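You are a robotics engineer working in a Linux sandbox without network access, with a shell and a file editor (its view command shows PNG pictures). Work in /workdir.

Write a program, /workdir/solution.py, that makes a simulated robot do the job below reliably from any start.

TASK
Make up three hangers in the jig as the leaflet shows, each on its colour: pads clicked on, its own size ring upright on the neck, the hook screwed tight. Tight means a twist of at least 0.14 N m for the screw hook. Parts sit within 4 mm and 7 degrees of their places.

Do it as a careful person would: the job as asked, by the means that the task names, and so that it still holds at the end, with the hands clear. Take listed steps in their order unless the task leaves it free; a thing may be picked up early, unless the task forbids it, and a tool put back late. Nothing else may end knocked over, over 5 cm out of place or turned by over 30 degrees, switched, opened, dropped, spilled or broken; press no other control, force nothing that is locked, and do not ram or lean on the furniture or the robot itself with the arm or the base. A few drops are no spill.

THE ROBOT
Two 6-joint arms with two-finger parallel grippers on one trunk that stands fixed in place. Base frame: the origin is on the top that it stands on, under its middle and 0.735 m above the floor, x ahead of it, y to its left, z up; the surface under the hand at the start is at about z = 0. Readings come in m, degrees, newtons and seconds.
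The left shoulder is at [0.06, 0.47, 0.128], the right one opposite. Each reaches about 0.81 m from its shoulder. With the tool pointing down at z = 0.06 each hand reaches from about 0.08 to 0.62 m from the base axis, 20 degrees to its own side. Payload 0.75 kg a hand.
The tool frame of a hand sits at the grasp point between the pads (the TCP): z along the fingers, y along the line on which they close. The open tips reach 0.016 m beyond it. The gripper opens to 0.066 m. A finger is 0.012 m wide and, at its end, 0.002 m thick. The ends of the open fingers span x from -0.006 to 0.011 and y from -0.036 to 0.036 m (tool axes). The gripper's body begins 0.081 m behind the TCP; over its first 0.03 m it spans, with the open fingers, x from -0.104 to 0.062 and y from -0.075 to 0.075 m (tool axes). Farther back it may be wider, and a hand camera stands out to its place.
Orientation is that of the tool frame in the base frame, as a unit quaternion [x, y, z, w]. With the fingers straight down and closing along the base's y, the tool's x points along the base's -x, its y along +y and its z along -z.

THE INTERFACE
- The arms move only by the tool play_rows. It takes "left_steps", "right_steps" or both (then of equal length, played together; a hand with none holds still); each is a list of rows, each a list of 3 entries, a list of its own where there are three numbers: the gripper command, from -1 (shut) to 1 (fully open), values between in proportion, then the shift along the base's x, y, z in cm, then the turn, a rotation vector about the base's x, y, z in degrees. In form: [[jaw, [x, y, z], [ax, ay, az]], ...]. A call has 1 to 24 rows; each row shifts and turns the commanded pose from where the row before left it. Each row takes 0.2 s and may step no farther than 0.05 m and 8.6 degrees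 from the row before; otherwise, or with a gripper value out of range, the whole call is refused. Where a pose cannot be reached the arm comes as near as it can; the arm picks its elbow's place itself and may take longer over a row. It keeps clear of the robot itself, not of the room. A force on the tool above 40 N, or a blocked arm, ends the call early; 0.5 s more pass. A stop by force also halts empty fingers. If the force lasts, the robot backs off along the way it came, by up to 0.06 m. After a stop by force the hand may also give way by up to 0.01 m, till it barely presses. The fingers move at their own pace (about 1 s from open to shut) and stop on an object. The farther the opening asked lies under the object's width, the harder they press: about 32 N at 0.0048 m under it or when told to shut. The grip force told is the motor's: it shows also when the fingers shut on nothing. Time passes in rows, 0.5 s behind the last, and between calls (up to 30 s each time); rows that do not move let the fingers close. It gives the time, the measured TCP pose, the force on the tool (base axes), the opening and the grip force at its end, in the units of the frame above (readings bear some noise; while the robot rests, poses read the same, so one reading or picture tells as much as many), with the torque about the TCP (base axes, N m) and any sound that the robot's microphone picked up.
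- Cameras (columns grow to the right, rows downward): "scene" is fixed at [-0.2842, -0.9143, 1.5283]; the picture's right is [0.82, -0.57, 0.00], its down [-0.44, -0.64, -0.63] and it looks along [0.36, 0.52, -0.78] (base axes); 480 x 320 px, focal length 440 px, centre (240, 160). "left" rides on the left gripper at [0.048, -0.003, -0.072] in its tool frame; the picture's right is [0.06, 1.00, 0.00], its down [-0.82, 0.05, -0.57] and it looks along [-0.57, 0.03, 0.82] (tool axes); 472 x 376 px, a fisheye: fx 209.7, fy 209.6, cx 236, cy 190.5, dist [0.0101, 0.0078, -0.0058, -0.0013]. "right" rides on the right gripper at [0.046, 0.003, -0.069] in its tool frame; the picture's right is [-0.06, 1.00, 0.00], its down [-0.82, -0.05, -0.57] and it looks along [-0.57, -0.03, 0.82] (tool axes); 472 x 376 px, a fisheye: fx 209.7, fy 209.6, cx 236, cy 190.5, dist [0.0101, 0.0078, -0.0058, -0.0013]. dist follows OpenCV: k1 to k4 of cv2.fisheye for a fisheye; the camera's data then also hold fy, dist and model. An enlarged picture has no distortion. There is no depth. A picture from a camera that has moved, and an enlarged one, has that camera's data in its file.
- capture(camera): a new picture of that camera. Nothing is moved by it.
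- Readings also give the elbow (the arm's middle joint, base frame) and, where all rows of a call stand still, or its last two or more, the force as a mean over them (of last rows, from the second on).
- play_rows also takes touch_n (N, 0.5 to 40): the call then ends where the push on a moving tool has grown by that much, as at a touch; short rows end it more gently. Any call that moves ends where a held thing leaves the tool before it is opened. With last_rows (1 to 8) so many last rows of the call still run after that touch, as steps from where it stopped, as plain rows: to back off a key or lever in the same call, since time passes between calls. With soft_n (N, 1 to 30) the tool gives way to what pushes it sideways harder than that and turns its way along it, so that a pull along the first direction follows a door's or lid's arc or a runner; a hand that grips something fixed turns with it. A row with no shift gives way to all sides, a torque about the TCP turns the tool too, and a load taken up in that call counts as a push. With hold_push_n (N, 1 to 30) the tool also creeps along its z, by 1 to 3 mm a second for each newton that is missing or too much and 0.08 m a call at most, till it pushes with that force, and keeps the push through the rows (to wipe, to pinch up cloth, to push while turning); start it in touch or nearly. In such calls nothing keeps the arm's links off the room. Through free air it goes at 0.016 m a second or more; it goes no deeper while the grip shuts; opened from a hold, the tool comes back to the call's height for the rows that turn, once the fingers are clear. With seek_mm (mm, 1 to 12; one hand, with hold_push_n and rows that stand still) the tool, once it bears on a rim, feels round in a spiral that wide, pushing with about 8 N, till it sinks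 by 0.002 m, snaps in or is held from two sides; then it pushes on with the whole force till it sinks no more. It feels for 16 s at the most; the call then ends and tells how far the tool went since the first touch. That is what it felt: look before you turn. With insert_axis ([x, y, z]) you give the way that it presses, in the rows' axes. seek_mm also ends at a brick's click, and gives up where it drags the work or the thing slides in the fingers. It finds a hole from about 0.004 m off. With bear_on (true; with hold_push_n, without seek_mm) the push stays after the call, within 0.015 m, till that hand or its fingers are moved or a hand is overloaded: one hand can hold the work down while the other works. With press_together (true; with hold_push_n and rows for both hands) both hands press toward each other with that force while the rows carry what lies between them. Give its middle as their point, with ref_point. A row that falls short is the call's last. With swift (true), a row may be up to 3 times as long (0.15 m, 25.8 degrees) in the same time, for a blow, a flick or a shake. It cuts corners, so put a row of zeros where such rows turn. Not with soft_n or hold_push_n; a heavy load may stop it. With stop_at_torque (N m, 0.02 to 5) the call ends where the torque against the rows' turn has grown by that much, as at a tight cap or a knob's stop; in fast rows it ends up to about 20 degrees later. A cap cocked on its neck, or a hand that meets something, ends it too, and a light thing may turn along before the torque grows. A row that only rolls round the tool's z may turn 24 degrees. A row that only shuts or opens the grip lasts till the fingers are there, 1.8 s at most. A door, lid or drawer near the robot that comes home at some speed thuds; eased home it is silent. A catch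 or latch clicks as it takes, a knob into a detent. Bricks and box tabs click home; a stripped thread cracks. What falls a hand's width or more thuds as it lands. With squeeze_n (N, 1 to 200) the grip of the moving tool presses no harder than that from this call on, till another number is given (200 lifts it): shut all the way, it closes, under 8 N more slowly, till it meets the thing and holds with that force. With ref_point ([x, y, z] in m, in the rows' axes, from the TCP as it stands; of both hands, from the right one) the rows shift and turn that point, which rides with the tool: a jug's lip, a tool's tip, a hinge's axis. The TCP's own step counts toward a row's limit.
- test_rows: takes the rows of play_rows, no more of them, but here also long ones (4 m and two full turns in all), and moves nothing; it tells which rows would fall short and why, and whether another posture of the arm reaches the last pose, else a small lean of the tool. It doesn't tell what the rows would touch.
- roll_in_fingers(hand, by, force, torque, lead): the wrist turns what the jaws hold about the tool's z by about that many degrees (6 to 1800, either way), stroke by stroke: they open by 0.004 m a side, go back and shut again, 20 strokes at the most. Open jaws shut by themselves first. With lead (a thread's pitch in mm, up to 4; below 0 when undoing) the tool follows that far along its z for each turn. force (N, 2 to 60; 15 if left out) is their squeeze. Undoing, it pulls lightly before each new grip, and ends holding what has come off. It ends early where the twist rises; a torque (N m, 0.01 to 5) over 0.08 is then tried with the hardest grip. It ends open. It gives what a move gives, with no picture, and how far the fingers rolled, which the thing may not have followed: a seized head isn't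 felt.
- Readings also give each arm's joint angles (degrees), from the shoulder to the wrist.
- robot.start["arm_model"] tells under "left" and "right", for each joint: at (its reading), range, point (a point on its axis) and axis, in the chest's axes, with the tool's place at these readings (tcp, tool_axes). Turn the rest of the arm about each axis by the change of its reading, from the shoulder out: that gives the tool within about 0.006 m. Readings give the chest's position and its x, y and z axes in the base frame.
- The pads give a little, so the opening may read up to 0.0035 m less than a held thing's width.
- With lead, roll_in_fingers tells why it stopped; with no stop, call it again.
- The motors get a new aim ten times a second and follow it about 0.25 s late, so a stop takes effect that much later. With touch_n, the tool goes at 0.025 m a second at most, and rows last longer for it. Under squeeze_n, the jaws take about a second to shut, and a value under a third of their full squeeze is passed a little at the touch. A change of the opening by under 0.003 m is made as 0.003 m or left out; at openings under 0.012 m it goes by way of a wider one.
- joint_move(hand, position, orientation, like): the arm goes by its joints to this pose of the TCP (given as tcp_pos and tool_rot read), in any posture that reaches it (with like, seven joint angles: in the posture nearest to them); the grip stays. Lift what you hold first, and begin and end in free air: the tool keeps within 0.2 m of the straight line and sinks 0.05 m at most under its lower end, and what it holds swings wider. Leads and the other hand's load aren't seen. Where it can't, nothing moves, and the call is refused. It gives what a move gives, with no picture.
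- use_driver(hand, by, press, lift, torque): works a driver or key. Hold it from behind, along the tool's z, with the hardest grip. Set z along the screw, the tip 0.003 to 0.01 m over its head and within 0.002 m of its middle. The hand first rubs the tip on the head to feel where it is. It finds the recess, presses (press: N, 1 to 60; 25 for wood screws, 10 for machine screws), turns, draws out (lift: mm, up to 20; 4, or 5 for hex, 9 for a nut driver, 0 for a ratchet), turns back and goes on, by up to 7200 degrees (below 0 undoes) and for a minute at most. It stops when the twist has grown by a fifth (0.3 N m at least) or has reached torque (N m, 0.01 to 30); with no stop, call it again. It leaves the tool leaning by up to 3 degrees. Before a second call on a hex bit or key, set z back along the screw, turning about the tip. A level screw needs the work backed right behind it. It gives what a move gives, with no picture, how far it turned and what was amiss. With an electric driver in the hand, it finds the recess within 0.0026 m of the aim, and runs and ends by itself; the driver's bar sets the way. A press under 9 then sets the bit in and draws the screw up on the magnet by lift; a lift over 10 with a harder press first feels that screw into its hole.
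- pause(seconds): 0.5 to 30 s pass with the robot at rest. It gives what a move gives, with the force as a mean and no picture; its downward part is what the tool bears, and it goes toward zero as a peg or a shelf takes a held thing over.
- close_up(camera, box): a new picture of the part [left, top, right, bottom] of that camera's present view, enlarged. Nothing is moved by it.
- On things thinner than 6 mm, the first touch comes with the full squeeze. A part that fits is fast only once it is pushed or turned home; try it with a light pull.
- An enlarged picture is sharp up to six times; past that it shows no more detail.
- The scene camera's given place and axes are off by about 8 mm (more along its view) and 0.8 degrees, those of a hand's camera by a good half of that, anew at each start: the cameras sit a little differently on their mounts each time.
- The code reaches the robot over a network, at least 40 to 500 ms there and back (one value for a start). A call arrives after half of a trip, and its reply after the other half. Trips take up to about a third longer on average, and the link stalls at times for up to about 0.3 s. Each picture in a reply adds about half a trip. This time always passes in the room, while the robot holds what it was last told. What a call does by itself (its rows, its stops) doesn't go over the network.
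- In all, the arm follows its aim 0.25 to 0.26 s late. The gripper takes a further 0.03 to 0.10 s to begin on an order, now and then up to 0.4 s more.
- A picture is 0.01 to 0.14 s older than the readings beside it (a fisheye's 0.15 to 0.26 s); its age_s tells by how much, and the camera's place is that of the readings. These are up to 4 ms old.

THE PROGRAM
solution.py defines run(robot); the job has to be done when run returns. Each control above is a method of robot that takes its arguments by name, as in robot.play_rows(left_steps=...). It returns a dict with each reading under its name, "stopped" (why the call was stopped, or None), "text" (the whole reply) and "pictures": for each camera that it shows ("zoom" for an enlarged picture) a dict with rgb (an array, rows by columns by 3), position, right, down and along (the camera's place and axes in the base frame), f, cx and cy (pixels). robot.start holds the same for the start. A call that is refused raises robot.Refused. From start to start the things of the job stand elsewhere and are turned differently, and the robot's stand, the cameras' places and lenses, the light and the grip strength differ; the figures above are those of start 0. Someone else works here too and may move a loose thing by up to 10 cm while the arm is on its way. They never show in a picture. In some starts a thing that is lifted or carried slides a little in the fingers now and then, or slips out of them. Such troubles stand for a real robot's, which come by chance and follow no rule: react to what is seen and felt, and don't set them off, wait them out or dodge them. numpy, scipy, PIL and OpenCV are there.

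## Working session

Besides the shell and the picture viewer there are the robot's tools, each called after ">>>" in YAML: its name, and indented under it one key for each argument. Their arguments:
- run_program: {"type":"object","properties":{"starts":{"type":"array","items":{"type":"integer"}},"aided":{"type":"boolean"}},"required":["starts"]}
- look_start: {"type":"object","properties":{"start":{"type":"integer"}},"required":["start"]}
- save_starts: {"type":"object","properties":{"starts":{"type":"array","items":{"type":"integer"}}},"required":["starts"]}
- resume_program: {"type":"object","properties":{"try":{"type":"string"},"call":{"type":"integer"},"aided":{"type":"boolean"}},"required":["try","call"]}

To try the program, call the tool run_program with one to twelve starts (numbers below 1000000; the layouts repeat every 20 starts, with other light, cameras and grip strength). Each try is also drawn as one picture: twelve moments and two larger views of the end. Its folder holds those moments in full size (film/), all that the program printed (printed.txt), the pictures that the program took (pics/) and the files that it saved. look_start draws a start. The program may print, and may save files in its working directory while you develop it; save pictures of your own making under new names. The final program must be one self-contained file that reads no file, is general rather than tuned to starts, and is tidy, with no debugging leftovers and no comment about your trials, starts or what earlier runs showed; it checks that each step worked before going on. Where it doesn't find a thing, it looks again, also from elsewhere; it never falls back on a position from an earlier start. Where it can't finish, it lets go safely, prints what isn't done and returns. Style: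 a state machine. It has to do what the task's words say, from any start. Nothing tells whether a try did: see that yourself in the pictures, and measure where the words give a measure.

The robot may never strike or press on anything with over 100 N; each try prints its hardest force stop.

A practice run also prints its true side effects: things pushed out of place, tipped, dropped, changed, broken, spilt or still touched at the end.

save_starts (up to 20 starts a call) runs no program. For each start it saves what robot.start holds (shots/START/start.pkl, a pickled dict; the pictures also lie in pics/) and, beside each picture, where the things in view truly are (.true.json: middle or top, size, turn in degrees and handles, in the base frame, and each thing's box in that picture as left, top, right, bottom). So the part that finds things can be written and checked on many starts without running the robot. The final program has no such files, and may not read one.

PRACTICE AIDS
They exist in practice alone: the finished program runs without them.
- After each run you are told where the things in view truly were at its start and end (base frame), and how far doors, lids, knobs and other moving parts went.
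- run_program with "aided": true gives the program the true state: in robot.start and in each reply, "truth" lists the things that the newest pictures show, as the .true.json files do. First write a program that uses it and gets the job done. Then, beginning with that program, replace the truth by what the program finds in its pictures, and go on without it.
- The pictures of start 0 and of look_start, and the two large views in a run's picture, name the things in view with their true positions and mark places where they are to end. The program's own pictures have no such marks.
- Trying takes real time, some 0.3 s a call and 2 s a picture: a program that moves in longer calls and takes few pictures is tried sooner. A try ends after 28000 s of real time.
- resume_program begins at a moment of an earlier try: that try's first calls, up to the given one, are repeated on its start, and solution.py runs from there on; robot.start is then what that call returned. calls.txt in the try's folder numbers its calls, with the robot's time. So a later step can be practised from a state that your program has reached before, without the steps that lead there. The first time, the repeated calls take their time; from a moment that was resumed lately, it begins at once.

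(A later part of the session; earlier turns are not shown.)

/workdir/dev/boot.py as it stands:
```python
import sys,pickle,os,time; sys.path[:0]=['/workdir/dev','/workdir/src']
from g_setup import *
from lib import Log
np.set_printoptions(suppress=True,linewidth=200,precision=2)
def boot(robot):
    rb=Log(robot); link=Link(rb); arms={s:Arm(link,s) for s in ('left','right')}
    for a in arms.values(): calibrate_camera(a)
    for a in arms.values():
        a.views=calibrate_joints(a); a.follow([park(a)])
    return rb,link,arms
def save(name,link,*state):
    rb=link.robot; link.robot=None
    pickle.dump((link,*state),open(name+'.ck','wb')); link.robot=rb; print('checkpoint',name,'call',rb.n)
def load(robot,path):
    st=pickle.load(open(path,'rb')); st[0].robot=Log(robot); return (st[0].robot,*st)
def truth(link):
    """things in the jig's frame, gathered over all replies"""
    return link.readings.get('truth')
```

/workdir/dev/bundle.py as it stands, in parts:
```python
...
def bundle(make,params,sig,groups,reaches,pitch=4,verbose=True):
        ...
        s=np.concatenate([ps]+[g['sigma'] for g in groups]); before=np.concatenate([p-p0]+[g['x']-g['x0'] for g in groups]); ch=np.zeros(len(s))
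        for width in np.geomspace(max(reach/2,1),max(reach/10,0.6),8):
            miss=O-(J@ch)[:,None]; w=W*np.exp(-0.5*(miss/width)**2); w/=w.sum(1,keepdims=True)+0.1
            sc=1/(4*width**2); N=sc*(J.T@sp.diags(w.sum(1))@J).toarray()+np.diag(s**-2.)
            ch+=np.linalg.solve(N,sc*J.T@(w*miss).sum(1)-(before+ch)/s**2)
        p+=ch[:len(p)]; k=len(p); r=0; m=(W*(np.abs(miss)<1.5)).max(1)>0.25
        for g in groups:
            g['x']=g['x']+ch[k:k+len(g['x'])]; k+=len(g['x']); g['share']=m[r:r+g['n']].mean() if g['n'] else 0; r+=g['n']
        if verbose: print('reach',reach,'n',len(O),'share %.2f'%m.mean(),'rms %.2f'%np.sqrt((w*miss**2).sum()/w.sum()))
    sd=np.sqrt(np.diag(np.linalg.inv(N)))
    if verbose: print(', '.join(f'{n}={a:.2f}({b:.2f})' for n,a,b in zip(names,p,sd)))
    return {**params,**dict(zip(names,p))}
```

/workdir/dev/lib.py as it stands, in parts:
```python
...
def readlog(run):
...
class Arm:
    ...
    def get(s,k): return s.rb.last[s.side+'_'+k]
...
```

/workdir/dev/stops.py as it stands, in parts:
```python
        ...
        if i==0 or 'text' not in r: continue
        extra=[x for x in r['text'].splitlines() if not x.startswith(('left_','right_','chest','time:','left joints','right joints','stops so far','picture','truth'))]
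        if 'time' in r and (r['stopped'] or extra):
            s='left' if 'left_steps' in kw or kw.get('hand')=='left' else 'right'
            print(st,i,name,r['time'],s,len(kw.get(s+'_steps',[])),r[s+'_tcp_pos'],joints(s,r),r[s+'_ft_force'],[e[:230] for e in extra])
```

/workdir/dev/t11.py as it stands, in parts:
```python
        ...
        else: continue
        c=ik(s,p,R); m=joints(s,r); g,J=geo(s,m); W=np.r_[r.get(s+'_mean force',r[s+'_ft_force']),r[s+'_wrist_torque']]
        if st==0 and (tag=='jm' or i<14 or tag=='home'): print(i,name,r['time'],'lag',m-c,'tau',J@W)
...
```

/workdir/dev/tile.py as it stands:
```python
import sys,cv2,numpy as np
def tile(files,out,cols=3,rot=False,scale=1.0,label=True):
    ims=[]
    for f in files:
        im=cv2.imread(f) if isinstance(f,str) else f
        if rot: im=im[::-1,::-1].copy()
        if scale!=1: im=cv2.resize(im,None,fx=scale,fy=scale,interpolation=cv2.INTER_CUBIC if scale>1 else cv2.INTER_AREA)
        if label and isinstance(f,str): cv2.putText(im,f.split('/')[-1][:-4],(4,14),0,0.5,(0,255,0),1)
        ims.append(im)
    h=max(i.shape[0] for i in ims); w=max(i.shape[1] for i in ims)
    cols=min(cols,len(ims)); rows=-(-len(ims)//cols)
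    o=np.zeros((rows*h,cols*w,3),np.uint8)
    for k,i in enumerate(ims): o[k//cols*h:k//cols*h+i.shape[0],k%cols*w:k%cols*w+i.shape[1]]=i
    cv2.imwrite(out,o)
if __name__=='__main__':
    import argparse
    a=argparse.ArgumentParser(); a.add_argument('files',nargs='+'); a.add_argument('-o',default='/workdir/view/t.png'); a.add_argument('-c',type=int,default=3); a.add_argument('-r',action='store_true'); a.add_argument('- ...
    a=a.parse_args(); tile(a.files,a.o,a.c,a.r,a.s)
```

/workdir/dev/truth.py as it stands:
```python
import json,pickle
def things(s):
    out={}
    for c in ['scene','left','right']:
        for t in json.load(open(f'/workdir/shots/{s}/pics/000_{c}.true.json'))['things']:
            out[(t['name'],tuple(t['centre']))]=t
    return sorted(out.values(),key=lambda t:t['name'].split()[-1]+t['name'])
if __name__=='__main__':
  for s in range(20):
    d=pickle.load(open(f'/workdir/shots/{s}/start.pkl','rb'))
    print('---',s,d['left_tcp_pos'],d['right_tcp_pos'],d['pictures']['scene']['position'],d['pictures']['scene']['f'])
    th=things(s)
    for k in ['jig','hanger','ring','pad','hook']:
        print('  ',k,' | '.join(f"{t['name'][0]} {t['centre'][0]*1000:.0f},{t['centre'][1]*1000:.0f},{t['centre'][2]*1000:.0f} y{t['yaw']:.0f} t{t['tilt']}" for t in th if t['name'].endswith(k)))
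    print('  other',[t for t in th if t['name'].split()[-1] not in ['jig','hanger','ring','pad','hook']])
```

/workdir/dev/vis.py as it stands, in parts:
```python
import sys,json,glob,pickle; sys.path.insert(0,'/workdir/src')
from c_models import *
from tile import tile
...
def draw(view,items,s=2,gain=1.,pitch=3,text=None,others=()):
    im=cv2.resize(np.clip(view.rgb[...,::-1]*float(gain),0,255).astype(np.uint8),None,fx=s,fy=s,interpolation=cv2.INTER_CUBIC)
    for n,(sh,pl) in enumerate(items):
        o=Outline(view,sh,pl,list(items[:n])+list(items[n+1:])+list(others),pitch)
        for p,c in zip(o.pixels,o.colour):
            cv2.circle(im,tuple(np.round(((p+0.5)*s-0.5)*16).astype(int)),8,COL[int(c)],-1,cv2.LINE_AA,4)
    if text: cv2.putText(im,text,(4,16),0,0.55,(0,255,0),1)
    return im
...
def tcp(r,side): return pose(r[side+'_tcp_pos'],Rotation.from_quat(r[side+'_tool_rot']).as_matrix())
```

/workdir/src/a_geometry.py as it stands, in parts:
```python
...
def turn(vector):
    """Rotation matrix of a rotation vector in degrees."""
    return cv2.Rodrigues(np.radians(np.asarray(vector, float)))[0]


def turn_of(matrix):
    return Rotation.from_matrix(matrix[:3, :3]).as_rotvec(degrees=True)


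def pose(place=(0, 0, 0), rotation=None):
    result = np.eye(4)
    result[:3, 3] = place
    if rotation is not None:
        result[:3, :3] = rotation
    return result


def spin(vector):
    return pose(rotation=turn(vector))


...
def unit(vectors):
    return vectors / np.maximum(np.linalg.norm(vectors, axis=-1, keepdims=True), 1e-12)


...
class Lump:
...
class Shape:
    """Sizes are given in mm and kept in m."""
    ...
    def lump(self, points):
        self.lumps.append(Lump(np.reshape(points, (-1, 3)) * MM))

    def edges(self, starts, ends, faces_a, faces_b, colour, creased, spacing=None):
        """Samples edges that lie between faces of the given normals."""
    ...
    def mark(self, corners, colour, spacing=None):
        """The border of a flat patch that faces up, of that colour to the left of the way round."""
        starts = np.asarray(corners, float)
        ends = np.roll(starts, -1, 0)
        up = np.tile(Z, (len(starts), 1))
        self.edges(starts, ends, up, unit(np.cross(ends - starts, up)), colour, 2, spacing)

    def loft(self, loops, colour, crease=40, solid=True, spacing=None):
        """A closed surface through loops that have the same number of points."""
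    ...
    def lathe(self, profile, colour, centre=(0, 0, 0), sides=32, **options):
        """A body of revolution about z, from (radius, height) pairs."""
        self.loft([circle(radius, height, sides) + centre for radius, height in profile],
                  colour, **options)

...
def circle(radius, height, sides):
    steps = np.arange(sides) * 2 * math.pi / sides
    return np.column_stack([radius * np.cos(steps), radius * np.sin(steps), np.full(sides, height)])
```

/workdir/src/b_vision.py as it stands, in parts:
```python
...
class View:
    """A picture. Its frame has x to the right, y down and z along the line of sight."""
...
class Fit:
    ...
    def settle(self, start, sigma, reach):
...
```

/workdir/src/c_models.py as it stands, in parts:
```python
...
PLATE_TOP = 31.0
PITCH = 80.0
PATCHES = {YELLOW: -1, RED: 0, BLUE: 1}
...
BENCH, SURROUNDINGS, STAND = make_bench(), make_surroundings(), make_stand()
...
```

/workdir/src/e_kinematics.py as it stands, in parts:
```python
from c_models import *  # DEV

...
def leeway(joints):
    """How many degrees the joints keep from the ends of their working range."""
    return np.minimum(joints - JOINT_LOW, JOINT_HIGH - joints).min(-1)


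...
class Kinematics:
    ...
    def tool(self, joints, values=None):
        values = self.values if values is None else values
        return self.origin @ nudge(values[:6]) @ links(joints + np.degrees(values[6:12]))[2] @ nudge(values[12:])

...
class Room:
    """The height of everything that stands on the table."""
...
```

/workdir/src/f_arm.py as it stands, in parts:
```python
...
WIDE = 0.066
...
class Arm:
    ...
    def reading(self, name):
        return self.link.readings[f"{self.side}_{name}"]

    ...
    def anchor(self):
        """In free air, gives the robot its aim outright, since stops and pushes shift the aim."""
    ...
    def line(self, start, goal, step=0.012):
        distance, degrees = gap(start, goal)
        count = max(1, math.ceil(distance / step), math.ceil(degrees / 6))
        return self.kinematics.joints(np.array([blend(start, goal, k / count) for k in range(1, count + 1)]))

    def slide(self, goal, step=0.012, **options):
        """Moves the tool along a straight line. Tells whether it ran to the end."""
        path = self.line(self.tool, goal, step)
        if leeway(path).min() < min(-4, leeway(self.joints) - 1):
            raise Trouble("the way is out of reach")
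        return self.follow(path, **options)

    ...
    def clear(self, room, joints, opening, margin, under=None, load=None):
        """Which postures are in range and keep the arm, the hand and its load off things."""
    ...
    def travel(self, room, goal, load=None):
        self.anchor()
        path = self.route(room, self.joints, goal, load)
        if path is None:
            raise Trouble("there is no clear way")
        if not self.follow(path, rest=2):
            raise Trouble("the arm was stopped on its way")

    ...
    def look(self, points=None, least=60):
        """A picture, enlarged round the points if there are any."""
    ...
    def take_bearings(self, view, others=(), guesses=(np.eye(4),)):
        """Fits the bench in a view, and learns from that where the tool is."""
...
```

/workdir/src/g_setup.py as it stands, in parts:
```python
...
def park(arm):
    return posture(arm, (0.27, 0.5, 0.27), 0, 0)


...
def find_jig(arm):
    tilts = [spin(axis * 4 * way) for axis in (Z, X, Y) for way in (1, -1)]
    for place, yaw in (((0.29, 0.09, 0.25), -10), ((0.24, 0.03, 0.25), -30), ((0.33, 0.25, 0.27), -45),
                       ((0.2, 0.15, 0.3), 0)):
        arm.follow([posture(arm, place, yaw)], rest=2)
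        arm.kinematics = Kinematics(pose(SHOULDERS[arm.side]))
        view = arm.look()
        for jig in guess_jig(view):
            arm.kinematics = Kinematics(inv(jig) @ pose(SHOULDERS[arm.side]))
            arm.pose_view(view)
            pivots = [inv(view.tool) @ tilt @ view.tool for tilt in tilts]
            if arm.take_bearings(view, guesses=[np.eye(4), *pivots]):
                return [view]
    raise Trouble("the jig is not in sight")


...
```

View /workdir/view/t.png

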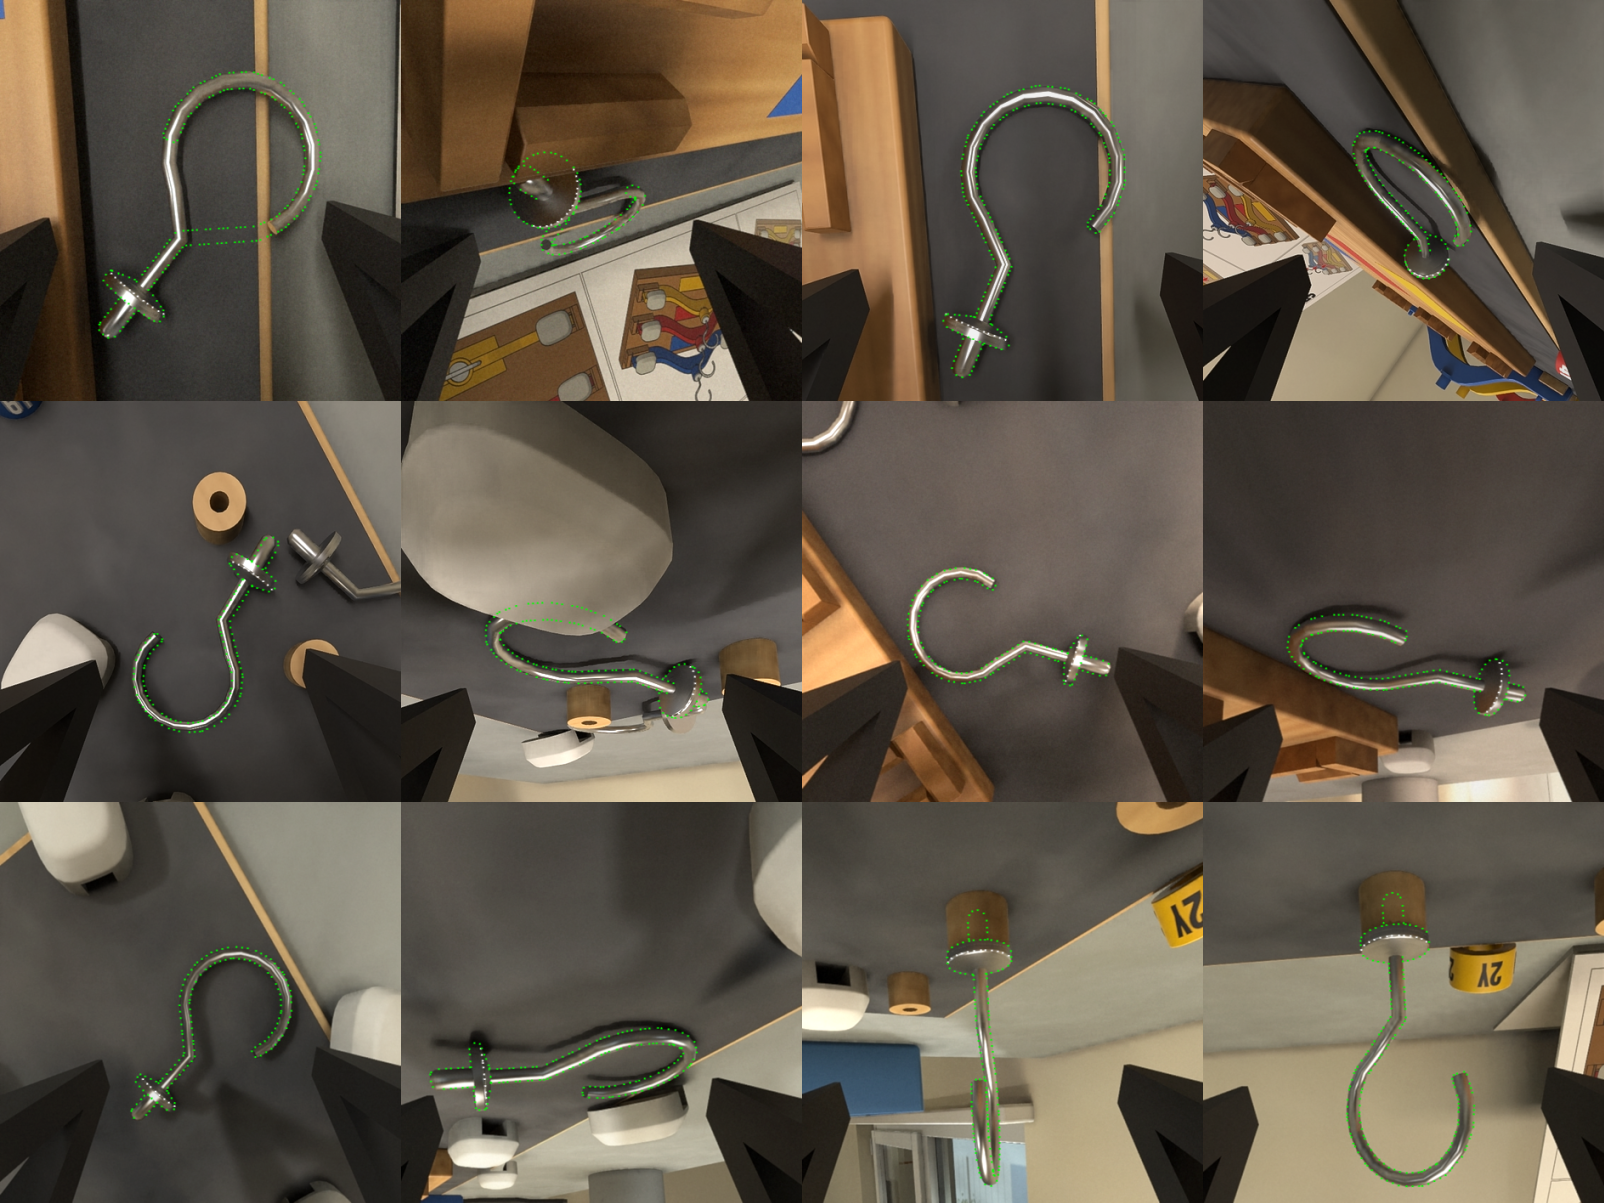

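```bash
cd /workdir && cat > src/d_parts.py <<'E'
from c_models import *  # DEV


# ---------------------------------------------------------------------------------------------
# The parts. Each has z up as it sits in the finished hanger, and x along the hanger.
# ---------------------------------------------------------------------------------------------

NECK_TOP, COLLAR_TOP, PEG_AT, PEG_TOP, ARM_TOP = 88.2, 72.3, 114.0, 33.0, 26.0
CHANNEL_TOP, PAD_TOP = 10.3, 21.0
RING_RADIUS, RING_TOP = 13.5, 14.6
STUB, LOOP_AT, LOOP_RADIUS, WIRE = 12.0, 50.0, 21.0, 2.1


def make_hanger(colour):
    hanger = Shape(1.5)
    sections = [(13, 44.2, 72, 5.87), (22, 42.5, 70.2, 5.87), (31, 38, 65.5, 5.87), (42, 29.8, 57, 5.87),
                (55, 18.2, 44.6, 5.87), (66, 9.1, 35.6, 5.87), (74, 4.3, 30.3, 5.87), (82, 1.4, 27.1, 5.87),
                (90, 0, ARM_TOP, 5.87), (136, 0, ARM_TOP, 5.87), (140, 2.8, 21.7, 4.74)]
    bevel = 0.84
    half = np.array([[(x, side * y, z) for side in (1, -1) for y, z in (
        (wide - bevel, low), (wide, low + bevel), (wide, high - bevel), (wide - bevel, high))[::side]]
        for x, low, high, wide in sections])
    loops = np.concatenate([half[::-1] * [-1, 1, 1], half])
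    hanger.loft(loops, colour, 60, solid=False)
    for pair in zip(loops, loops[1:]):
        hanger.lump(pair)
    hanger.lathe([(11.04, 68.2), (11.04, COLLAR_TOP)], ANY, spacing=0.7)
    hanger.lathe([(7.46, COLLAR_TOP - 1), (7.46, NECK_TOP)], ANY, spacing=0.7)
    hanger.mark(circle(3.38, NECK_TOP, 16), DARK, 0.7)
    for end in (-1, 1):
        hanger.lathe([(3, ARM_TOP - 1), (3, PEG_TOP - 1.5), (2, PEG_TOP)], ANY, (end * PEG_AT, 0, 0), 16, spacing=0.7)
    return hanger


def make_pad():
    pad = Shape(2.5)
    way = circle(1, 0, 40) @ turn(Z * 4.5)
    plan = way * (np.abs(way) ** 3.5).sum(1, keepdims=True) ** (-1 / 3.5) * (22.6, 16.8, 0)
    plan[:, 0] = plan[:, 0].clip(-22.15, 22.15)
    loops = np.array([plan * scale + Z * z for scale, z in ((1, 0), (1, 11.5), (0.8, 17.9), (0.5, 19.9), (0.1, PAD_TOP))])
    pad.loft(loops, BRIGHT, 70, solid=False)
    pad.samples = pad.samples[(np.abs(pad.samples[:, 1]) > 6.7 * MM) | (pad.samples[:, 2] > CHANNEL_TOP * MM)]
    for side in (-1, 1):
        mouth = np.array([(side * 22.15, y, z) for y, z in ((-6.5, 0), (-6.5, CHANNEL_TOP), (6.5, CHANNEL_TOP), (6.5, 0))])
        pad.edges(mouth[:-1], mouth[1:], np.tile(side * X, (3, 1)), np.array([Y, -Z, -Y]), BRIGHT, 1, 0.8)
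        lip = np.array([(-22.15, side * 6.5, 0), (22.15, side * 6.5, 0)])
        pad.edges(lip[:1], lip[1:], -Z[None], -side * Y[None], BRIGHT, 1, 1.5)
        foot = np.vstack([plan[side * plan[:, 1] > 6.5], lip])
        pad.lump([foot, foot + Z * 11])
    loops[0, :, 2] = CHANNEL_TOP
    pad.lump(loops)
    return pad


def make_ring(colour):
    ring = Shape(1)
    profile = [(8.1, 0), (RING_RADIUS, 0), (RING_RADIUS, RING_TOP), (8.1, RING_TOP)]
    ring.lathe(profile + profile[:1], colour, solid=False)
    ring.samples[np.hypot(*ring.samples[:, :2].T) < 10 * MM, 12] = ANY
    loops = np.array([circle(radius, z, 16) for radius, z in profile])
    for k in range(16):
        ring.lump(loops[:, [k - 1, k]])
    return ring


def wire_path():
    """The middle line of the hook, from the flange to the open end."""
    steps = np.radians(np.linspace(-39, 206, 13))
    loop = LOOP_RADIUS * np.column_stack([np.cos(steps), 0 * steps, np.sin(steps)]) + Z * LOOP_AT
    return np.vstack([Z * 4, Z * 22, loop])


def make_hook():
    hook = Shape(1.3)
    path = wire_path()
    legs = unit(np.diff(path, axis=0))
    along = unit(np.vstack([legs[:1], legs[1:] + legs[:-1], legs[-1:]]))
    across = np.cross(Y, along) / np.append(1, (along[1:] * legs).sum(1))[:, None]
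    rim = circle(WIRE, 0, 12)
    loops = path[:, None] + rim[:, :1] * across[:, None] + rim[:, 1:2] * Y
    hook.loft(loops, METAL, 179, solid=False)
    for pair in zip(loops, loops[1:]):
        hook.lump(pair)
    hook.lathe([(10, 0), (10, 3), (3, 5)], METAL, spacing=0.7)
    hook.lathe([(2, -STUB), (3, 1.5 - STUB), (3, 0.5)], METAL, sides=16, crease=179, spacing=0.7)
    return hook


HANGERS = {colour: make_hanger(colour) for colour in PATCHES}
RINGS = {colour: make_ring(colour) for colour in PATCHES}
PAD, HOOK = make_pad(), make_hook()
E
sed -i 's/from c_models import \*  # DEV/from d_parts import *  # DEV/' src/e_kinematics.py && sed -i 's/from c_models import \*/from d_parts import */' dev/vis.py && cd dev && python3 -c "
import time;t=time.time()
from pm import *
print(time.time()-t,[ (len(s.samples),len(s.lumps)) for s in (HANGERS[RED],PAD,RINGS[RED],HOOK)])
for s in range(20):
    from truth import things
    th=things(s); jig=[t for t in th if 'jig' in t['name']][0]; j=np.array(jig['centre'])
    print(s,j[1],jig['yaw'],' | '.join('%s%s %d,%d,%d y%d t%d'%(t['name'][0],t['name'].split()[-1][:2],*((np.array(t['centre'])-j*[1,1,0])*1e3),t['yaw'],t['tilt']) for t in th if t is not jig))
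"
```

```text
0.34522247314453125 [(4332, 25), (924, 3), (1280, 16), (2616, 16)]
0 0.09 -90.0 bha 0,215,55 y0 t0 | rha 46,355,55 y3 t0 | yha 0,277,55 y0 t0 | sho 144,-92,17 y138 t97 | sho 170,-415,7 y-13 t96 | sho 98,-385,18 y-110 t96 | spa 59,-295,22 y100 t0 | spa 177,-272,17 y72 t27 | spa -62,-267,22 y-169 t0 | spa -146,-207,22 y-175 t0 | spa -125,-389,22 y39 t0 | spa -174,-76,19 y172 t24 | bri -7,-429,14 y-43 t36 | rri -183,-139,13 y-85 t90 | yri 34,-238,19 y-45 t0
1 0.04 -90.0 bbo 0,0,13 y-90 t0 | bha 0,215,55 y0 t0 | rha -6,417,51 y163 t3 | yha 0,277,55 y0 t0 | sho -159,-157,13 y31 t90 | sho 24,-261,18 y9 t96 | sho 113,-406,13 y-141 t90 | spa -159,-32,22 y-146 t0 | spa -174,-404,17 y78 t27 | spa -151,-272,22 y-127 t0 | spa -20,-341,22 y-40 t0 | spa -19,-418,22 y102 t0 | bri -151,-104,19 y66 t0 | rri 56,-411,19 y-71 t0 | yri 39,-210,19 y-126 t0
2 0.09 -90.0 bha 0,215,55 y0 t0 | rha -6,370,55 y-177 t0 | yha 0,277,55 y0 t0 | sho 126,-315,18 y-93 t96 | sho 50,-357,18 y-179 t96 | sho 107,-421,12 y-155 t86 | spa -62,-386,22 y175 t0 | spa 152,-1,22 y-103 t0 | spa -174,-144,19 y-149 t23 | spa -71,-199,22 y51 t0 | spa -154,-375,22 y107 t0 | spa -174,-254,17 y80 t27 | bri -7,-211,19 y115 t0 | rri -176,-317,13 y153 t33 | yri -102,-258,19 y-102 t0
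3 -0.01 -90.0 bha 0,215,55 y0 t0 | rha -15,414,51 y-166 t3 | yha 0,277,55 y0 t0 | sho -136,-103,18 y-25 t96 | sho 86,-320,18 y-65 t96 | sho 146,-346,18 y20 t96 | spa -164,-207,22 y70 t0 | spa 175,-417,17 y-85 t27 | spa -119,-341,22 y-60 t0 | spa 26,-298,22 y21 t0 | spa -118,-417,22 y-145 t0 | spa 21,-387,22 y70 t0 | bri 76,-198,19 y-54 t0 | rri -183,8,13 y-81 t90 | yri -17,-234,19 y82 t0
4 0.09 -90.0 bha 0,215,55 y0 t0 | rha -41,419,51 y-149 t3 | yha 0,277,55 y0 t0 | sho -168,-135,12 y163 t87 | sho 136,-424,14 y-57 t103 | sho 56,-336,18 y169 t96 | spa 77,-221,22 y-53 t0 | spa -9,-226,22 y-19 t0 | spa 23,-409,22 y-51 t0 | spa -95,-210,22 y-94 t0 | spa -129,-376,22 y73 t0 | spa -51,-429,17 y30 t27 | bri -48,-335,19 y100 t0 | rri 178,-306,8 y162 t0 | yri -183,-284,13 y91 t90
5 0.04 -90.0 bha 0,215,55 y0 t0 | rha 85,334,54 y1 t1 | yha 0,277,55 y0 t0 | sho 163,-151,12 y-34 t86 | sho 150,-349,17 y31 t97 | sho 138,-409,14 y34 t104 | spa -106,-262,22 y71 t0 | spa -178,-245,17 y-85 t23 | spa -182,-386,16 y94 t23 | spa -6,-282,22 y123 t0 | spa -42,-441,16 y-170 t20 | spa 68,-426,17 y13 t27 | bri -19,-198,19 y-140 t0 | rri -59,-379,19 y151 t0 | yri -126,-429,14 y-123 t35
6 0.04 -90.0 bha 0,215,55 y0 t0 | rha 50,390,55 y9 t0 | yha 0,277,55 y0 t0 | sho -180,-203,13 y-114 t105 | sho 106,-414,13 y148 t90 | sho 60,-199,18 y110 t96 | spa -68,-307,22 y-76 t0 | spa -157,-3,22 y-109 t0 | spa 24,-262,22 y-174 t0 | spa -11,-425,17 y178 t27 | spa -131,-284,22 y39 t0 | spa -151,-427,20 y-143 t25 | bri 13,-186,19 y138 t0 | rri -161,-133,19 y164 t0 | yri 137,-274,19 y-30 t0
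7 -0.01 -90.0 bha 0,215,55 y0 t0 | rha 12,411,51 y166 t3 | yha 0,277,55 y0 t0 | sho 179,-357,12 y-68 t86 | sho -55,-194,18 y131 t96 | sho 84,-181,18 y-88 t96 | spa -158,-321,22 y-5 t0 | spa -100,-282,22 y-89 t0 | spa -154,-132,22 y-22 t0 | spa 166,-429,17 y117 t19 | spa -130,-430,17 y-152 t27 | spa 43,-242,22 y159 t0 | bri 56,-329,19 y-108 t0 | rri -164,-246,19 y67 t0 | yri 31,-379,19 y-132 t0
8 0.09 -90.0 bha 0,215,55 y0 t0 | rha 0,338,55 y0 t0 | yha 0,277,55 y0 t0 | sho 151,-34,13 y-115 t90 | sho 3,-345,18 y-117 t96 | sho 136,-378,18 y-45 t96 | spa -155,63,22 y79 t0 | spa -12,-434,17 y-146 t19 | spa 64,-433,17 y168 t27 | spa -182,-105,17 y63 t17 | spa -55,-352,22 y-37 t0 | spa -174,-334,18 y171 t24 | bri 173,-295,14 y-63 t41 | rri -168,-421,14 y-39 t39 | yri -74,-417,19 y-29 t0
9 0.09 -90.0 bha 0,215,55 y0 t0 | rha 50,423,51 y22 t3 | yha 99,310,51 y177 t3 | sho 184,-426,11 y-147 t87 | sho 153,-126,18 y86 t96 | sho 98,-423,14 y65 t102 | spa -77,-248,22 y145 t0 | spa 143,-263,22 y-37 t0 | spa 11,-364,22 y-142 t0 | spa -119,-444,11 y-7 t0 | spa -56,-433,17 y74 t20 | spa -55,-326,22 y25 t0 | bri 56,-261,19 y149 t0 | rri -152,-272,19 y-38 t0 | yri 177,-335,13 y8 t28
10 0.09 -90.0 bha 0,215,55 y0 t0 | rha -14,425,51 y156 t3 | yha -19,300,55 y178 t0 | sho -177,-310,13 y-118 t105 | sho -18,-425,13 y6 t105 | sho -74,-218,18 y-51 t96 | spa -149,-436,17 y-24 t27 | spa -160,-34,22 y8 t0 | spa 151,-83,22 y-71 t0 | spa -161,-128,22 y-144 t0 | spa 98,-193,22 y-163 t0 | spa -129,-232,22 y-87 t0 | bri -8,-341,19 y89 t0 | rri -56,-311,19 y145 t0 | yri 126,-398,19 y-71 t0
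11 0.09 -90.0 bha 0,215,55 y0 t0 | rha 77,405,51 y-145 t3 | yha 0,277,55 y0 t0 | sho -98,-372,18 y160 t96 | sho 7,-220,18 y-120 t96 | sho -75,-305,18 y-153 t96 | spa -179,-208,17 y-27 t19 | spa 67,-404,22 y-63 t0 | spa -89,-432,17 y149 t27 | spa 34,-289,22 y-164 t0 | spa -167,-279,17 y-78 t27 | spa -1,-416,22 y140 t0 | bri -151,-134,19 y127 t0 | rri 154,-60,19 y-143 t0 | yri 9,-337,19 y-3 t0
12 0.09 -90.0 bha 0,215,55 y0 t0 | rha 7,425,51 y125 t3 | yha 0,277,55 y0 t0 | sho -165,-243,16 y-167 t98 | sho -25,-386,18 y-53 t96 | sho 177,-357,12 y-67 t86 | spa -99,-220,22 y102 t0 | spa -46,-305,22 y98 t0 | spa 57,-319,22 y-142 t0 | spa -182,-68,17 y-110 t18 | spa -143,-384,22 y-178 t0 | spa 106,-433,17 y22 t27 | bri 34,-413,19 y169 t0 | rri 41,-261,19 y107 t0 | yri -155,-150,19 y-102 t0
13 0.09 -90.0 bha 0,215,55 y0 t0 | rha 89,338,53 y-173 t3 | yha 0,277,55 y0 t0 | sho 73,-235,18 y-169 t96 | sho -126,-430,11 y102 t88 | sho 171,-359,12 y-32 t87 | spa -148,7,22 y76 t0 | spa -123,-189,22 y170 t0 | spa 125,-433,18 y137 t21 | spa -177,-297,17 y-107 t27 | spa -74,-269,22 y88 t0 | spa -51,-403,22 y22 t0 | bri -154,-73,19 y-60 t0 | rri -16,-241,19 y-19 t0 | yri -155,-134,19 y52 t0
14 -0.01 -90.0 bha 0,215,55 y0 t0 | rha 62,312,55 y-12 t0 | yha 2,439,51 y158 t3 | sho -78,-285,18 y-149 t96 | sho 99,-434,13 y17 t105 | sho 137,-319,17 y49 t96 | spa -175,-330,18 y158 t22 | spa 16,-361,22 y124 t0 | spa -24,-429,17 y-13 t27 | spa -174,-249,19 y-134 t23 | spa -136,-408,22 y-3 t0 | spa -170,-167,17 y-81 t27 | bri 79,-373,19 y131 t0 | rri -156,-79,19 y137 t0 | yri 177,-247,13 y-57 t29
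15 -0.01 -90.0 bha -53,185,55 y-6 t0 | rha 0,339,55 y0 t0 | yha 0,277,55 y0 t0 | sho -115,-314,18 y-75 t96 | sho 114,-283,56 y-55 t0 | sho -47,-199,18 y146 t96 | spa -114,-210,22 y-90 t0 | spa -159,-94,22 y104 t0 | spa -175,-271,17 y-123 t27 | spa 80,-364,22 y89 t0 | spa -120,-407,22 y76 t0 | spa -5,-356,22 y-15 t0 | bri -15,-447,8 y-109 t0 | rri 141,-54,19 y-35 t0 | yri 174,-247,14 y-134 t36
16 -0.01 -90.0 bha 0,215,55 y0 t0 | rha -33,364,55 y178 t0 | yha 71,270,55 y180 t0 | sho 147,-150,16 y110 t99 | sho 152,-269,16 y149 t98 | sho -47,-194,18 y53 t96 | spa -174,-123,19 y-166 t24 | spa -110,-300,22 y-72 t0 | spa 54,-269,22 y101 t0 | spa -177,-241,17 y-67 t27 | spa -155,-434,17 y-93 t20 | spa -78,-428,19 y-128 t24 | bri 176,-430,8 y-26 t0 | rri -145,-176,19 y55 t0 | yri 21,-376,19 y-37 t0
17 0.09 -90.0 bha 0,215,55 y0 t0 | rha 0,338,55 y0 t0 | yha 0,277,55 y0 t0 | sho -183,-52,12 y149 t86 | sho 36,-236,18 y-101 t96 | sho -173,-361,11 y171 t88 | spa -102,-304,22 y89 t0 | spa 109,-418,22 y64 t0 | spa 107,-252,22 y77 t0 | spa -173,-424,17 y-162 t19 | spa -42,-297,22 y141 t0 | spa 20,-400,22 y-127 t0 | bri -163,-191,19 y165 t0 | rri 155,39,19 y83 t0 | yri -62,-417,19 y132 t0
18 -0.01 -90.0 bha -20,216,55 y168 t0 | rha 0,339,55 y0 t0 | yha 14,425,51 y171 t3 | sho 175,-288,12 y-45 t87 | sho 138,-428,10 y122 t90 | sho 35,-422,13 y-35 t104 | spa -161,-2,22 y130 t0 | spa -107,-435,17 y157 t27 | spa -64,-357,22 y46 t0 | spa -159,-276,22 y-16 t0 | spa -106,-211,22 y111 t0 | spa -170,-365,20 y23 t27 | bri -178,-216,12 y-26 t28 | rri 8,-225,19 y-94 t0 | yri 7,-324,19 y104 t0
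19 0.09 -90.0 bha 0,215,55 y0 t0 | rha 29,393,55 y5 t0 | yha 0,277,55 y0 t0 | sho -78,-192,18 y92 t96 | sho -176,-304,12 y63 t86 | sho 100,-275,18 y36 t96 | spa -13,-430,17 y2 t27 | spa -176,-195,18 y144 t21 | spa 52,-410,22 y78 t0 | spa -153,-430,17 y140 t27 | spa -148,-126,22 y175 t0 | spa -32,-298,22 y-114 t0 | bri 175,-392,13 y151 t33 | rri 114,-327,19 y-25 t0 | yri 3,-198,19 y-41 t0
```

```bash
cd /workdir && cat > src/h_plan.py <<'E'
from g_setup import *  # DEV


# ---------------------------------------------------------------------------------------------
# Ways to hold each kind of part, and the choice among them
# ---------------------------------------------------------------------------------------------

TIP = np.array([3.5, 0, 16]) * MM
APPROACH = 0.03


def pinches(point, closing, leans, width, cost=0.0, depth=0.0, along=-Z):
    """Grips that close along a line through a point, the fingers leaning about that line.

    The fingertips go past the point by depth. Each grip is (tool pose, width, cost).
    """
    grips = []
    for side, lean in itertools.product((1, -1), leans):
        fingers = turn(closing * lean) @ along
        rotation = np.column_stack([np.cross(side * closing, fingers), side * closing, fingers])
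        grips.append((pose(np.multiply(point, MM) - rotation @ (TIP - Z * depth * MM), rotation), width * MM, cost))
    return grips


class Kind:
    """What parts of one sort have in common.

    poses lists how such a part can rest on a level top; twins are the turns that leave it as good as it was.
    """

    def __init__(self, name, shapes, grips, poses, twins):
        self.name, self.shapes, self.poses = name, shapes, poses
        self.twins = np.array([spin(Z * yaw) for yaw in twins])
        self.grips, self.widths, self.costs = map(np.array, zip(*grips))
        shape = next(iter(shapes.values()))
        corners = np.vstack([lump.points for lump in shape.lumps])
        self.middle = (corners.min(0) + corners.max(0)) / 2
        self.hull = Lump(corners).points
        points = shape.samples[:, :3]
        self.points = points[np.unique(np.floor(points / (5 * MM)), axis=0, return_index=True)[1]]


def lying(rotation, height):
    return pose(Z * height * MM, turn(rotation))


HANGER_KIND = Kind(
    "hanger", HANGERS,
    [*pinches((27, 0, 51), Y, range(-20, 41, 10), 11.7), *pinches((-27, 0, 51), Y, range(-40, 21, 10), 11.7)],
    [np.eye(4)], (0, 180))
PAD_KIND = Kind(
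    "pad", {ANY: PAD},
    [*pinches((0, 0, 4.5), Y, range(-40, 41, 10), 33.6), *pinches((0, 0, 8), Y, range(-40, 41, 10), 33.6, 1.5),
     *pinches((0, 0, 5.5), Y, (*range(-180, -49, 15), *range(60, 180, 15)), 33.6, 2)],
    [np.eye(4)], (0, 180))
RING_KIND = Kind(
    "ring", RINGS,
    [grip for yaw in range(0, 180, 15) for grip in
     pinches((0, 0, RING_TOP / 2), turn(Z * yaw) @ Y, range(-180, 180, 15), 27, depth=2.5)],
    [np.eye(4)], range(0, 360, 360))
HOOK_KIND = Kind(
    "hook", {ANY: HOOK},
    [*pinches((0, 0, 1.5), X, (*range(-135, -44, 15), *range(45, 136, 15)), 20, depth=3)],
    [lying(X * 96, 9.95), lying(X * -96, 9.95)], range(0, 360, 15))


class Part:
    def __init__(self, kind, colour, place):
        self.kind, self.colour, self.place = kind, colour, place
        self.shape = kind.shapes[colour]

    @property
    def centre(self):
        return put(self.place, self.kind.middle)


def lifted(poses, height):
    return pose(Z * height) @ poses


def backed(tools, distance):
    return tools @ pose(-Z * distance)


def strain(arm, room, tools, width):
    """How ill each tool pose suits the arm for taking or leaving a thing that wide; inf where it cannot."""
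    flat = tools.reshape(-1, 4, 4)
    costs = np.full(len(flat), np.inf)
    chosen = np.flatnonzero(flat[:, 2, 2] < -0.1)
    ways = np.stack([flat[chosen], backed(flat[chosen], APPROACH), lifted(flat[chosen], APPROACH)])
    joints = arm.kinematics.joints(ways)
    room_to_move = leeway(joints).min(0)
    for first in range(0, len(chosen), 4000):
        batch = first + np.flatnonzero(room_to_move[first:first + 4000] > 1)
        for way, margin, under in ((0, 1 * MM, 0), (1, 3 * MM, 2 * MM), (2, 3 * MM, 2 * MM)):
            batch = batch[arm.clear(room, joints[way, batch], width + 7 * MM, margin, under)]
        roomy = arm.clear(room, joints[0, batch], width + 14 * MM, 4 * MM, 0)
        lean = np.degrees(np.arccos(-flat[chosen[batch], 2, 2].clip(-1, 1)))
        costs[chosen[batch]] = (lean / 35) ** 2 + 2 * ~roomy + 4 / (1 + room_to_move[batch] / 2)
    return costs.reshape(tools.shape[:-2])
E
cat > dev/exp.py <<'E'
from boot import *
from h_plan import *
from truth import things
import cv2
from vis import draw
KINDS={'hanger':HANGER_KIND,'pad':PAD_KIND,'ring':RING_KIND,'hook':HOOK_KIND}
CN={'yellow':YELLOW,'red':RED,'blue':BLUE}
def seed(st):
    th=things(st%20); jig=[t for t in th if 'jig' in t['name']][0]; parts=[]
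    for t in th:
        k=t['name'].split()[-1]
        if k not in KINDS: continue
        c=np.array(t['centre'])-[*jig['centre'][:2],0]; K=KINDS[k]
        R=turn(Z*t['yaw'])@(turn(X*96) if k=='hook' and t['tilt']>45 else np.eye(3))
        p=Part(K,CN.get(t['name'].split()[0],ANY),pose(c,R)@pose(-K.middle)); p.tilt=t['tilt']; parts.append(p)
    return parts
FIXED=Room([(BENCH,np.eye(4)),(SURROUNDINGS,np.eye(4))])
def room_of(parts,*skip): return Room([(p.shape,p.place) for p in parts if p not in skip],FIXED)
N=[0]
def snap(view,items,name,others=()):
    N[0]+=1; cv2.imwrite(f'v{N[0]:02d}_{name}.png',draw(view,items,1,200/np.percentile(view.rgb,98),pitch=6,text=name,others=others))
def fmt(T): return '%s %s'%(np.round(T[:3,3]*1e3,1),np.round(turn_of(T),1))
def items(parts,*skip): return [(p.shape,p.place) for p in parts if p not in skip]
def fit_part(views,part,spread,reaches,others):
    mid=pose(part.kind.middle)
    f=Fit(views,[(part.shape,inv(mid))],part.place@mid,np.array(spread,float),reaches,others)
    part.place=f.pivot@inv(mid); return f
def sight(arm,parts,part,name):
    v=arm.look(); ok=arm.take_bearings(v,items(parts))
    if part.kind is not HANGER_KIND: v=arm.look(put(part.place,part.kind.hull))
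    f=fit_part([v],part,[.003]*3+[3]*3,(20,10,5,3),items(parts,part))
    snap(v,[(part.shape,part.place)],name); print(name,ok,'share %.2f'%f.share,f.count,fmt(part.place))
def goto(arm,room,tool,load=None):
    arm.travel(room,arm.kinematics.joints(tool),load)
def choose(arm,parts,part,goals,extra=0):
    K=part.kind; room=room_of(parts,part)
    a=strain(arm,room,part.place@K.grips,K.widths[0])+K.costs+extra
    b=strain(arm,room,goals[:,None]@K.grips,K.widths[0])
    tot=a+b; i,j=np.unravel_index(np.argmin(tot),tot.shape); print('choice',tot[i,j],a[j],i,j)
    assert np.isfinite(tot[i,j])
    return goals[i],K.grips[j],K.widths[j]
def pick(arm,parts,part,grip,width,name):
    arm.opening=min(width+0.014,WIDE)
    goto(arm,room_of(parts),backed(part.place@grip,APPROACH+.01))
    sight(arm,parts,part,name+'_pre')
    T=part.place@grip
    arm.slide(backed(T,.012)); arm.slide(T,step=.004); print(' off',fmt(inv(T)@arm.tool)); e=arm.settle(T,TIP); print(' settled',e*1e3,fmt(inv(T)@arm.tool))
    w=arm.grip(0); part.held=inv(arm.tool)@part.place; print(' width',w,arm.reading('finger_force'))
    arm.slide(lifted(arm.tool,.035)); inhand(arm,parts,part,name+'_held')
def inhand(arm,parts,part,name):
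    part.place=arm.tool@part.held
    v=arm.look() if part.kind is HANGER_KIND else arm.look(put(part.place,part.kind.hull))
    f=fit_part([v],part,[.002]*3+[4]*3,(16,8,4,3),[])
    new=inv(arm.tool)@part.place; print(name,'share %.2f'%f.share,f.count,'change',fmt(inv(part.held)@new),'w',arm.width); part.held=new
    snap(v,[(part.shape,part.place)],name); return v
def hover(arm,parts,part,goal,height):
    goto(arm,room_of(parts,part),lifted(goal,height)@inv(part.held),put(part.held,part.kind.points)); part.place=arm.tool@part.held
    v=arm.look(); print(' bearings',arm.take_bearings(v,items(parts))); part.place=arm.tool@part.held; return v
def state(arm,part,goal,tag=''):
    r=arm.link.readings
    print('  ',tag,fmt(inv(goal)@arm.tool@part.held),'F',arm.reading('ft_force'),'T',arm.reading('wrist_torque'),'w',arm.width,r['stopped'] or '',extra(r))
def extra(r):
    return [x[:260] for x in r['text'].splitlines() if not x.startswith(('left_','right_','chest','time:','left joints','right joints','stops so far','picture','truth'))]
def let_go(arm,part,width):
    arm.grip(width+0.012); part.place=arm.tool@part.held; arm.slide(backed(arm.tool,.04)); arm.anchor()
def hanger_seat(c): return pose((PATCHES[c]*PITCH*MM,0,PLATE_TOP*MM),turn(Z*90))
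E
cat > solution.py <<'E'
import sys; sys.path.insert(0,'/workdir/dev')
from exp import *
def run(robot):
    rb,link,arms=load(robot,'/workdir/runs/010_start15/cal.ck'); rb.n=52
    parts=seed(15); L,R=arms['left'],arms['right']
    for c in (YELLOW,RED):
        h=[p for p in parts if p.kind is HANGER_KIND and p.colour==c][0]
        goal,grip,w=choose(L,parts,h,hanger_seat(c)@h.kind.twins)
        pick(L,parts,h,grip,w,'hanger')
        hover(L,parts,h,goal,.03); inhand(L,parts,h,'hanger_over')
        T=goal@inv(h.held)
        L.slide(lifted(T,.016)); L.settle(lifted(T,.016),TIP); state(L,h,goal,'over')
        for z in (.008,0,-.004):
            L.slide(lifted(T,z),step=.004,free=False); state(L,h,goal,z)
        let_go(L,h,w); h.place=goal; sight(L,parts,h,'hanger_done')
    L.travel(room_of(parts),park(L))
    save('hangers',link,arms,[(p.kind.name,p.colour,p.place) for p in parts])
E
```

```text
(no output)
```

>>> resume_program:
  try: "010_start15"
  call: 52
  aided: true

```text
start 15: the program ran to its end; ended at 132 s after 41 calls; force stops 0; side effects: none; picture: runs/011_start15/film.png
truly, at the start (base frame, m): yellow hanger middle [0.37, 0.267, 0.055], turned 0.0 degrees; yellow size ring middle [0.544, -0.257, 0.014], turned -134.0 degrees; red hanger middle [0.37, 0.329, 0.055], turned 0.0 degrees; red size ring middle [0.511, -0.064, 0.019], turned -35.0 degrees; blue hanger middle [0.316, 0.175, 0.055], turned -6.0 degrees; blue size ring middle [0.355, -0.457, 0.008], turned -109.0 degrees; screw hook middle [0.254, -0.324, 0.018], turned -75.0 degrees; shoulder pad middle [0.255, -0.22, 0.022], turned -90.0 degrees; shoulder pad middle [0.211, -0.104, 0.022], turned 104.0 degrees; screw hook middle [0.485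, -0.293, 0.056], turned -55.0 degrees; shoulder pad middle [0.195, -0.282, 0.017], turned -123.0 degrees; shoulder pad middle [0.45, -0.374, 0.022], turned 89.0 degrees; screw hook middle [0.322, -0.21, 0.018], turned 146.0 degrees; shoulder pad middle [0.25, -0.417, 0.022], turned 76.0 degrees; shoulder pad middle [0.365, -0.366, 0.022], turned -15.0 degrees; hanger jig middle [0.37, -0.01, 0.027], turned -90.0 degrees
truly, at the end (base frame, m): yellow hanger middle [0.291, -0.01, 0.075], turned -90.0 degrees; red hanger middle [0.37, -0.011, 0.075], turned 90.0 degrees; red size ring middle [0.511, -0.064, 0.019], turned -35.0 degrees; blue hanger middle [0.316, 0.175, 0.055], turned -6.0 degrees; blue size ring middle [0.355, -0.457, 0.008], turned -109.0 degrees; screw hook middle [0.254, -0.324, 0.018], turned -75.0 degrees; shoulder pad middle [0.255, -0.22, 0.022], turned -90.0 degrees; shoulder pad middle [0.211, -0.104, 0.022], turned 104.0 degrees; screw hook middle [0.485, -0.293, 0.056], turned -55.0 degrees; shoulder pad middle [0.195, -0.282, 0.017], turned -123.0 degrees; shoulder pad middle [0.45, -0.374, 0.022], turned 89.0 degrees; screw hook middle [0.322, -0.21, 0.018], turned 146.0 degrees; shoulder pad middle [0.25, -0.417, 0.022], turned 76.0 degrees; shoulder pad middle [0.365, -0.366, 0.022], turned -15.0 degrees; yellow rain smock middle [0.401, -0.685, 0.034], its own corners (two of the hem, then the upper outer ends) [[0.368, -0.694, 0.006], [0.352, -0.71, 0.007], [0.397, -0.795, 0.005], [0.321, -0.595, 0.005]], the middle of its top edge [0.539, -0.72, 0.005], 25% lying open; smock tub middle [0.4, -0.7, 0.035], turned -90.0 degrees
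choice 0.4358474313573728 0.2089384712509889 1 18
hanger_pre True share 0.97 148 [ -0.6 277.2  11.1] [-0.2  0.3 -0.1]
 off [-0.7  0.6 -0.6] [-0.2 -0.  -0.1]
 settled 0.72562572727577 [-0.4  0.4 -0.3] [-0.2 -0.1 -0.1]
 width 0.0114 26.8
hanger_held share 0.94 133 change [ 0.8 -0.2 -0.2] [ 0.2 -0.4  0.1] w 0.0114
 bearings True
hanger_over share 0.91 134 change [ 1.6 -1.5  0.1] [-0.1 -0.3  0. ] w 0.0114
   over [ 0.4 -0.7 15.8] [-0.2  0.3 -0. ] F [0.2, -0.1, 1.3] T [0.15, 0.13, 0.04] w 0.0114  []
   0.008 [0.4 0.1 7.1] [ 0.1  0.1 -0.1] F [1.9, -4.3, 1.6] T [0.19, 0.09, 0.05] w 0.0114  []
   0 [ 0.1  0.1 -0.3] [ 0.   0.1 -0.1] F [-3.1, 5.7, 0.1] T [-0.23, -0.11, -0.04] w 0.0114  []
   -0.004 [ 0.4  0.3 -0.4] [ 0.  -0.1 -0.2] F [-0.8, 1.3, 10.3] T [0.39, 0.17, -0.06] w 0.0114  []
hanger_done True share 0.92 153 [-79.5  -0.5  30.4] [ -0.   -0.3 -90.1]
choice 0.5927043444064716 0.18948659761332157 0 2
hanger_pre True share 0.95 137 [ -0.2 339.   11.1] [-0.4  0.1 -0.1]
 off [-0.4 -0.4 -0.2] [-0.1 -0.3  0.1]
 settled 0.5926806830982616 [-0.4 -0.4 -0.2] [-0.1 -0.3  0.1]
 width 0.0114 27.1
hanger_held share 0.94 165 change [ 0.6 -0.1 -0.4] [ 0.5 -0.2  0.1] w 0.0114
 bearings True
hanger_over share 0.95 165 change [1.3 1.  0. ] [ 0.1 -0.1 -0. ] w 0.0114
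   over [-0.9  1.6 15.4] [ 0.1 -0.  -0. ] F [3.7, -5.7, 0.8] T [0.17, 0.05, -0.01] w 0.0114  []
   0.008 [0.  0.8 8.6] [ 0.1 -0.  -0.1] F [2.8, -4.0, -0.1] T [0.17, 0.08, 0.01] w 0.0114  []
   0 [ 0.4 -0.   1.8] [-0. -0. -0.] F [4.6, -6.8, 7.5] T [0.37, 0.26, 0.04] w 0.0114  []
   -0.004 [ 0.3 -0.1  1.8] [-0.1  0.1 -0. ] F [-1.3, 1.5, 11.6] T [0.2, 0.3, 0.02] w 0.0114  []
hanger_done True share 0.88 138 [ 0.2 -0.2 30.5] [ 0.3 -0.2 89.6]
checkpoint hangers call 93
```

```bash
cd /workdir/dev && python3 tile.py ../runs/011_start15/v0*.png -c 4 -s .85 && python3 -c "
from vis import *
from f_arm import *
l=readlog((11,15)); st=pickle.load(open('../runs/011_start15/hangers.ck','rb')); L=st[1]['left']
last=l[0][2]
for i,(name,kw,r,tag,_) in enumerate(l):
    if 'time' in r: last=r
    if name=='capture':
        v=View(r['pictures']['left']); d=inv(tcp(last,'left'))@v.frame@inv(L.told_mount); print(i,list(r),d[:3,3]*1e3,turn_of(d),r['pictures']['left'].get('age_s'))
"
```

```text
2 ['stopped', 'text', 'taken', 'truth', 'pictures'] [ 0.24 -0.34  0.31] [-0.01 -0.01 -0.01] 0.251
9 ['stopped', 'text', 'taken', 'truth', 'pictures'] [ 0.23 -0.1   0.64] [ 0.1   0.1  -0.01] 0.242
11 ['stopped', 'text', 'taken', 'truth', 'pictures'] [-0.59 -1.52  0.33] [ 0.11 -0.03 -0.05] 0.221
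12 ['stopped', 'text', 'taken', 'truth', 'pictures'] [-0.58 -1.52  0.34] [ 0.11 -0.03 -0.05] 0.224
19 ['stopped', 'text', 'taken', 'truth', 'pictures'] [-0.48 -1.28  0.31] [-0.07 -0.04  0.07] 0.221
21 ['stopped', 'text', 'taken', 'truth', 'pictures'] [ 0.31 -0.11  0.65] [-0.03 -0.06  0.08] 0.239
26 ['stopped', 'text', 'taken', 'truth', 'pictures'] [ 0.22 -0.21  0.79] [ 0.03 -0.02  0.02] 0.244
28 ['stopped', 'text', 'taken', 'truth', 'pictures'] [-0.86  0.62  0.73] [-0.04 -0.07 -0.03] 0.233
29 ['stopped', 'text', 'taken', 'truth', 'pictures'] [-0.86  0.63  0.73] [-0.04 -0.07 -0.03] 0.236
40 ['stopped', 'text', 'taken', 'truth', 'pictures'] [-0.49  0.15  0.49] [-0.03  0.    0.08] 0.223
```

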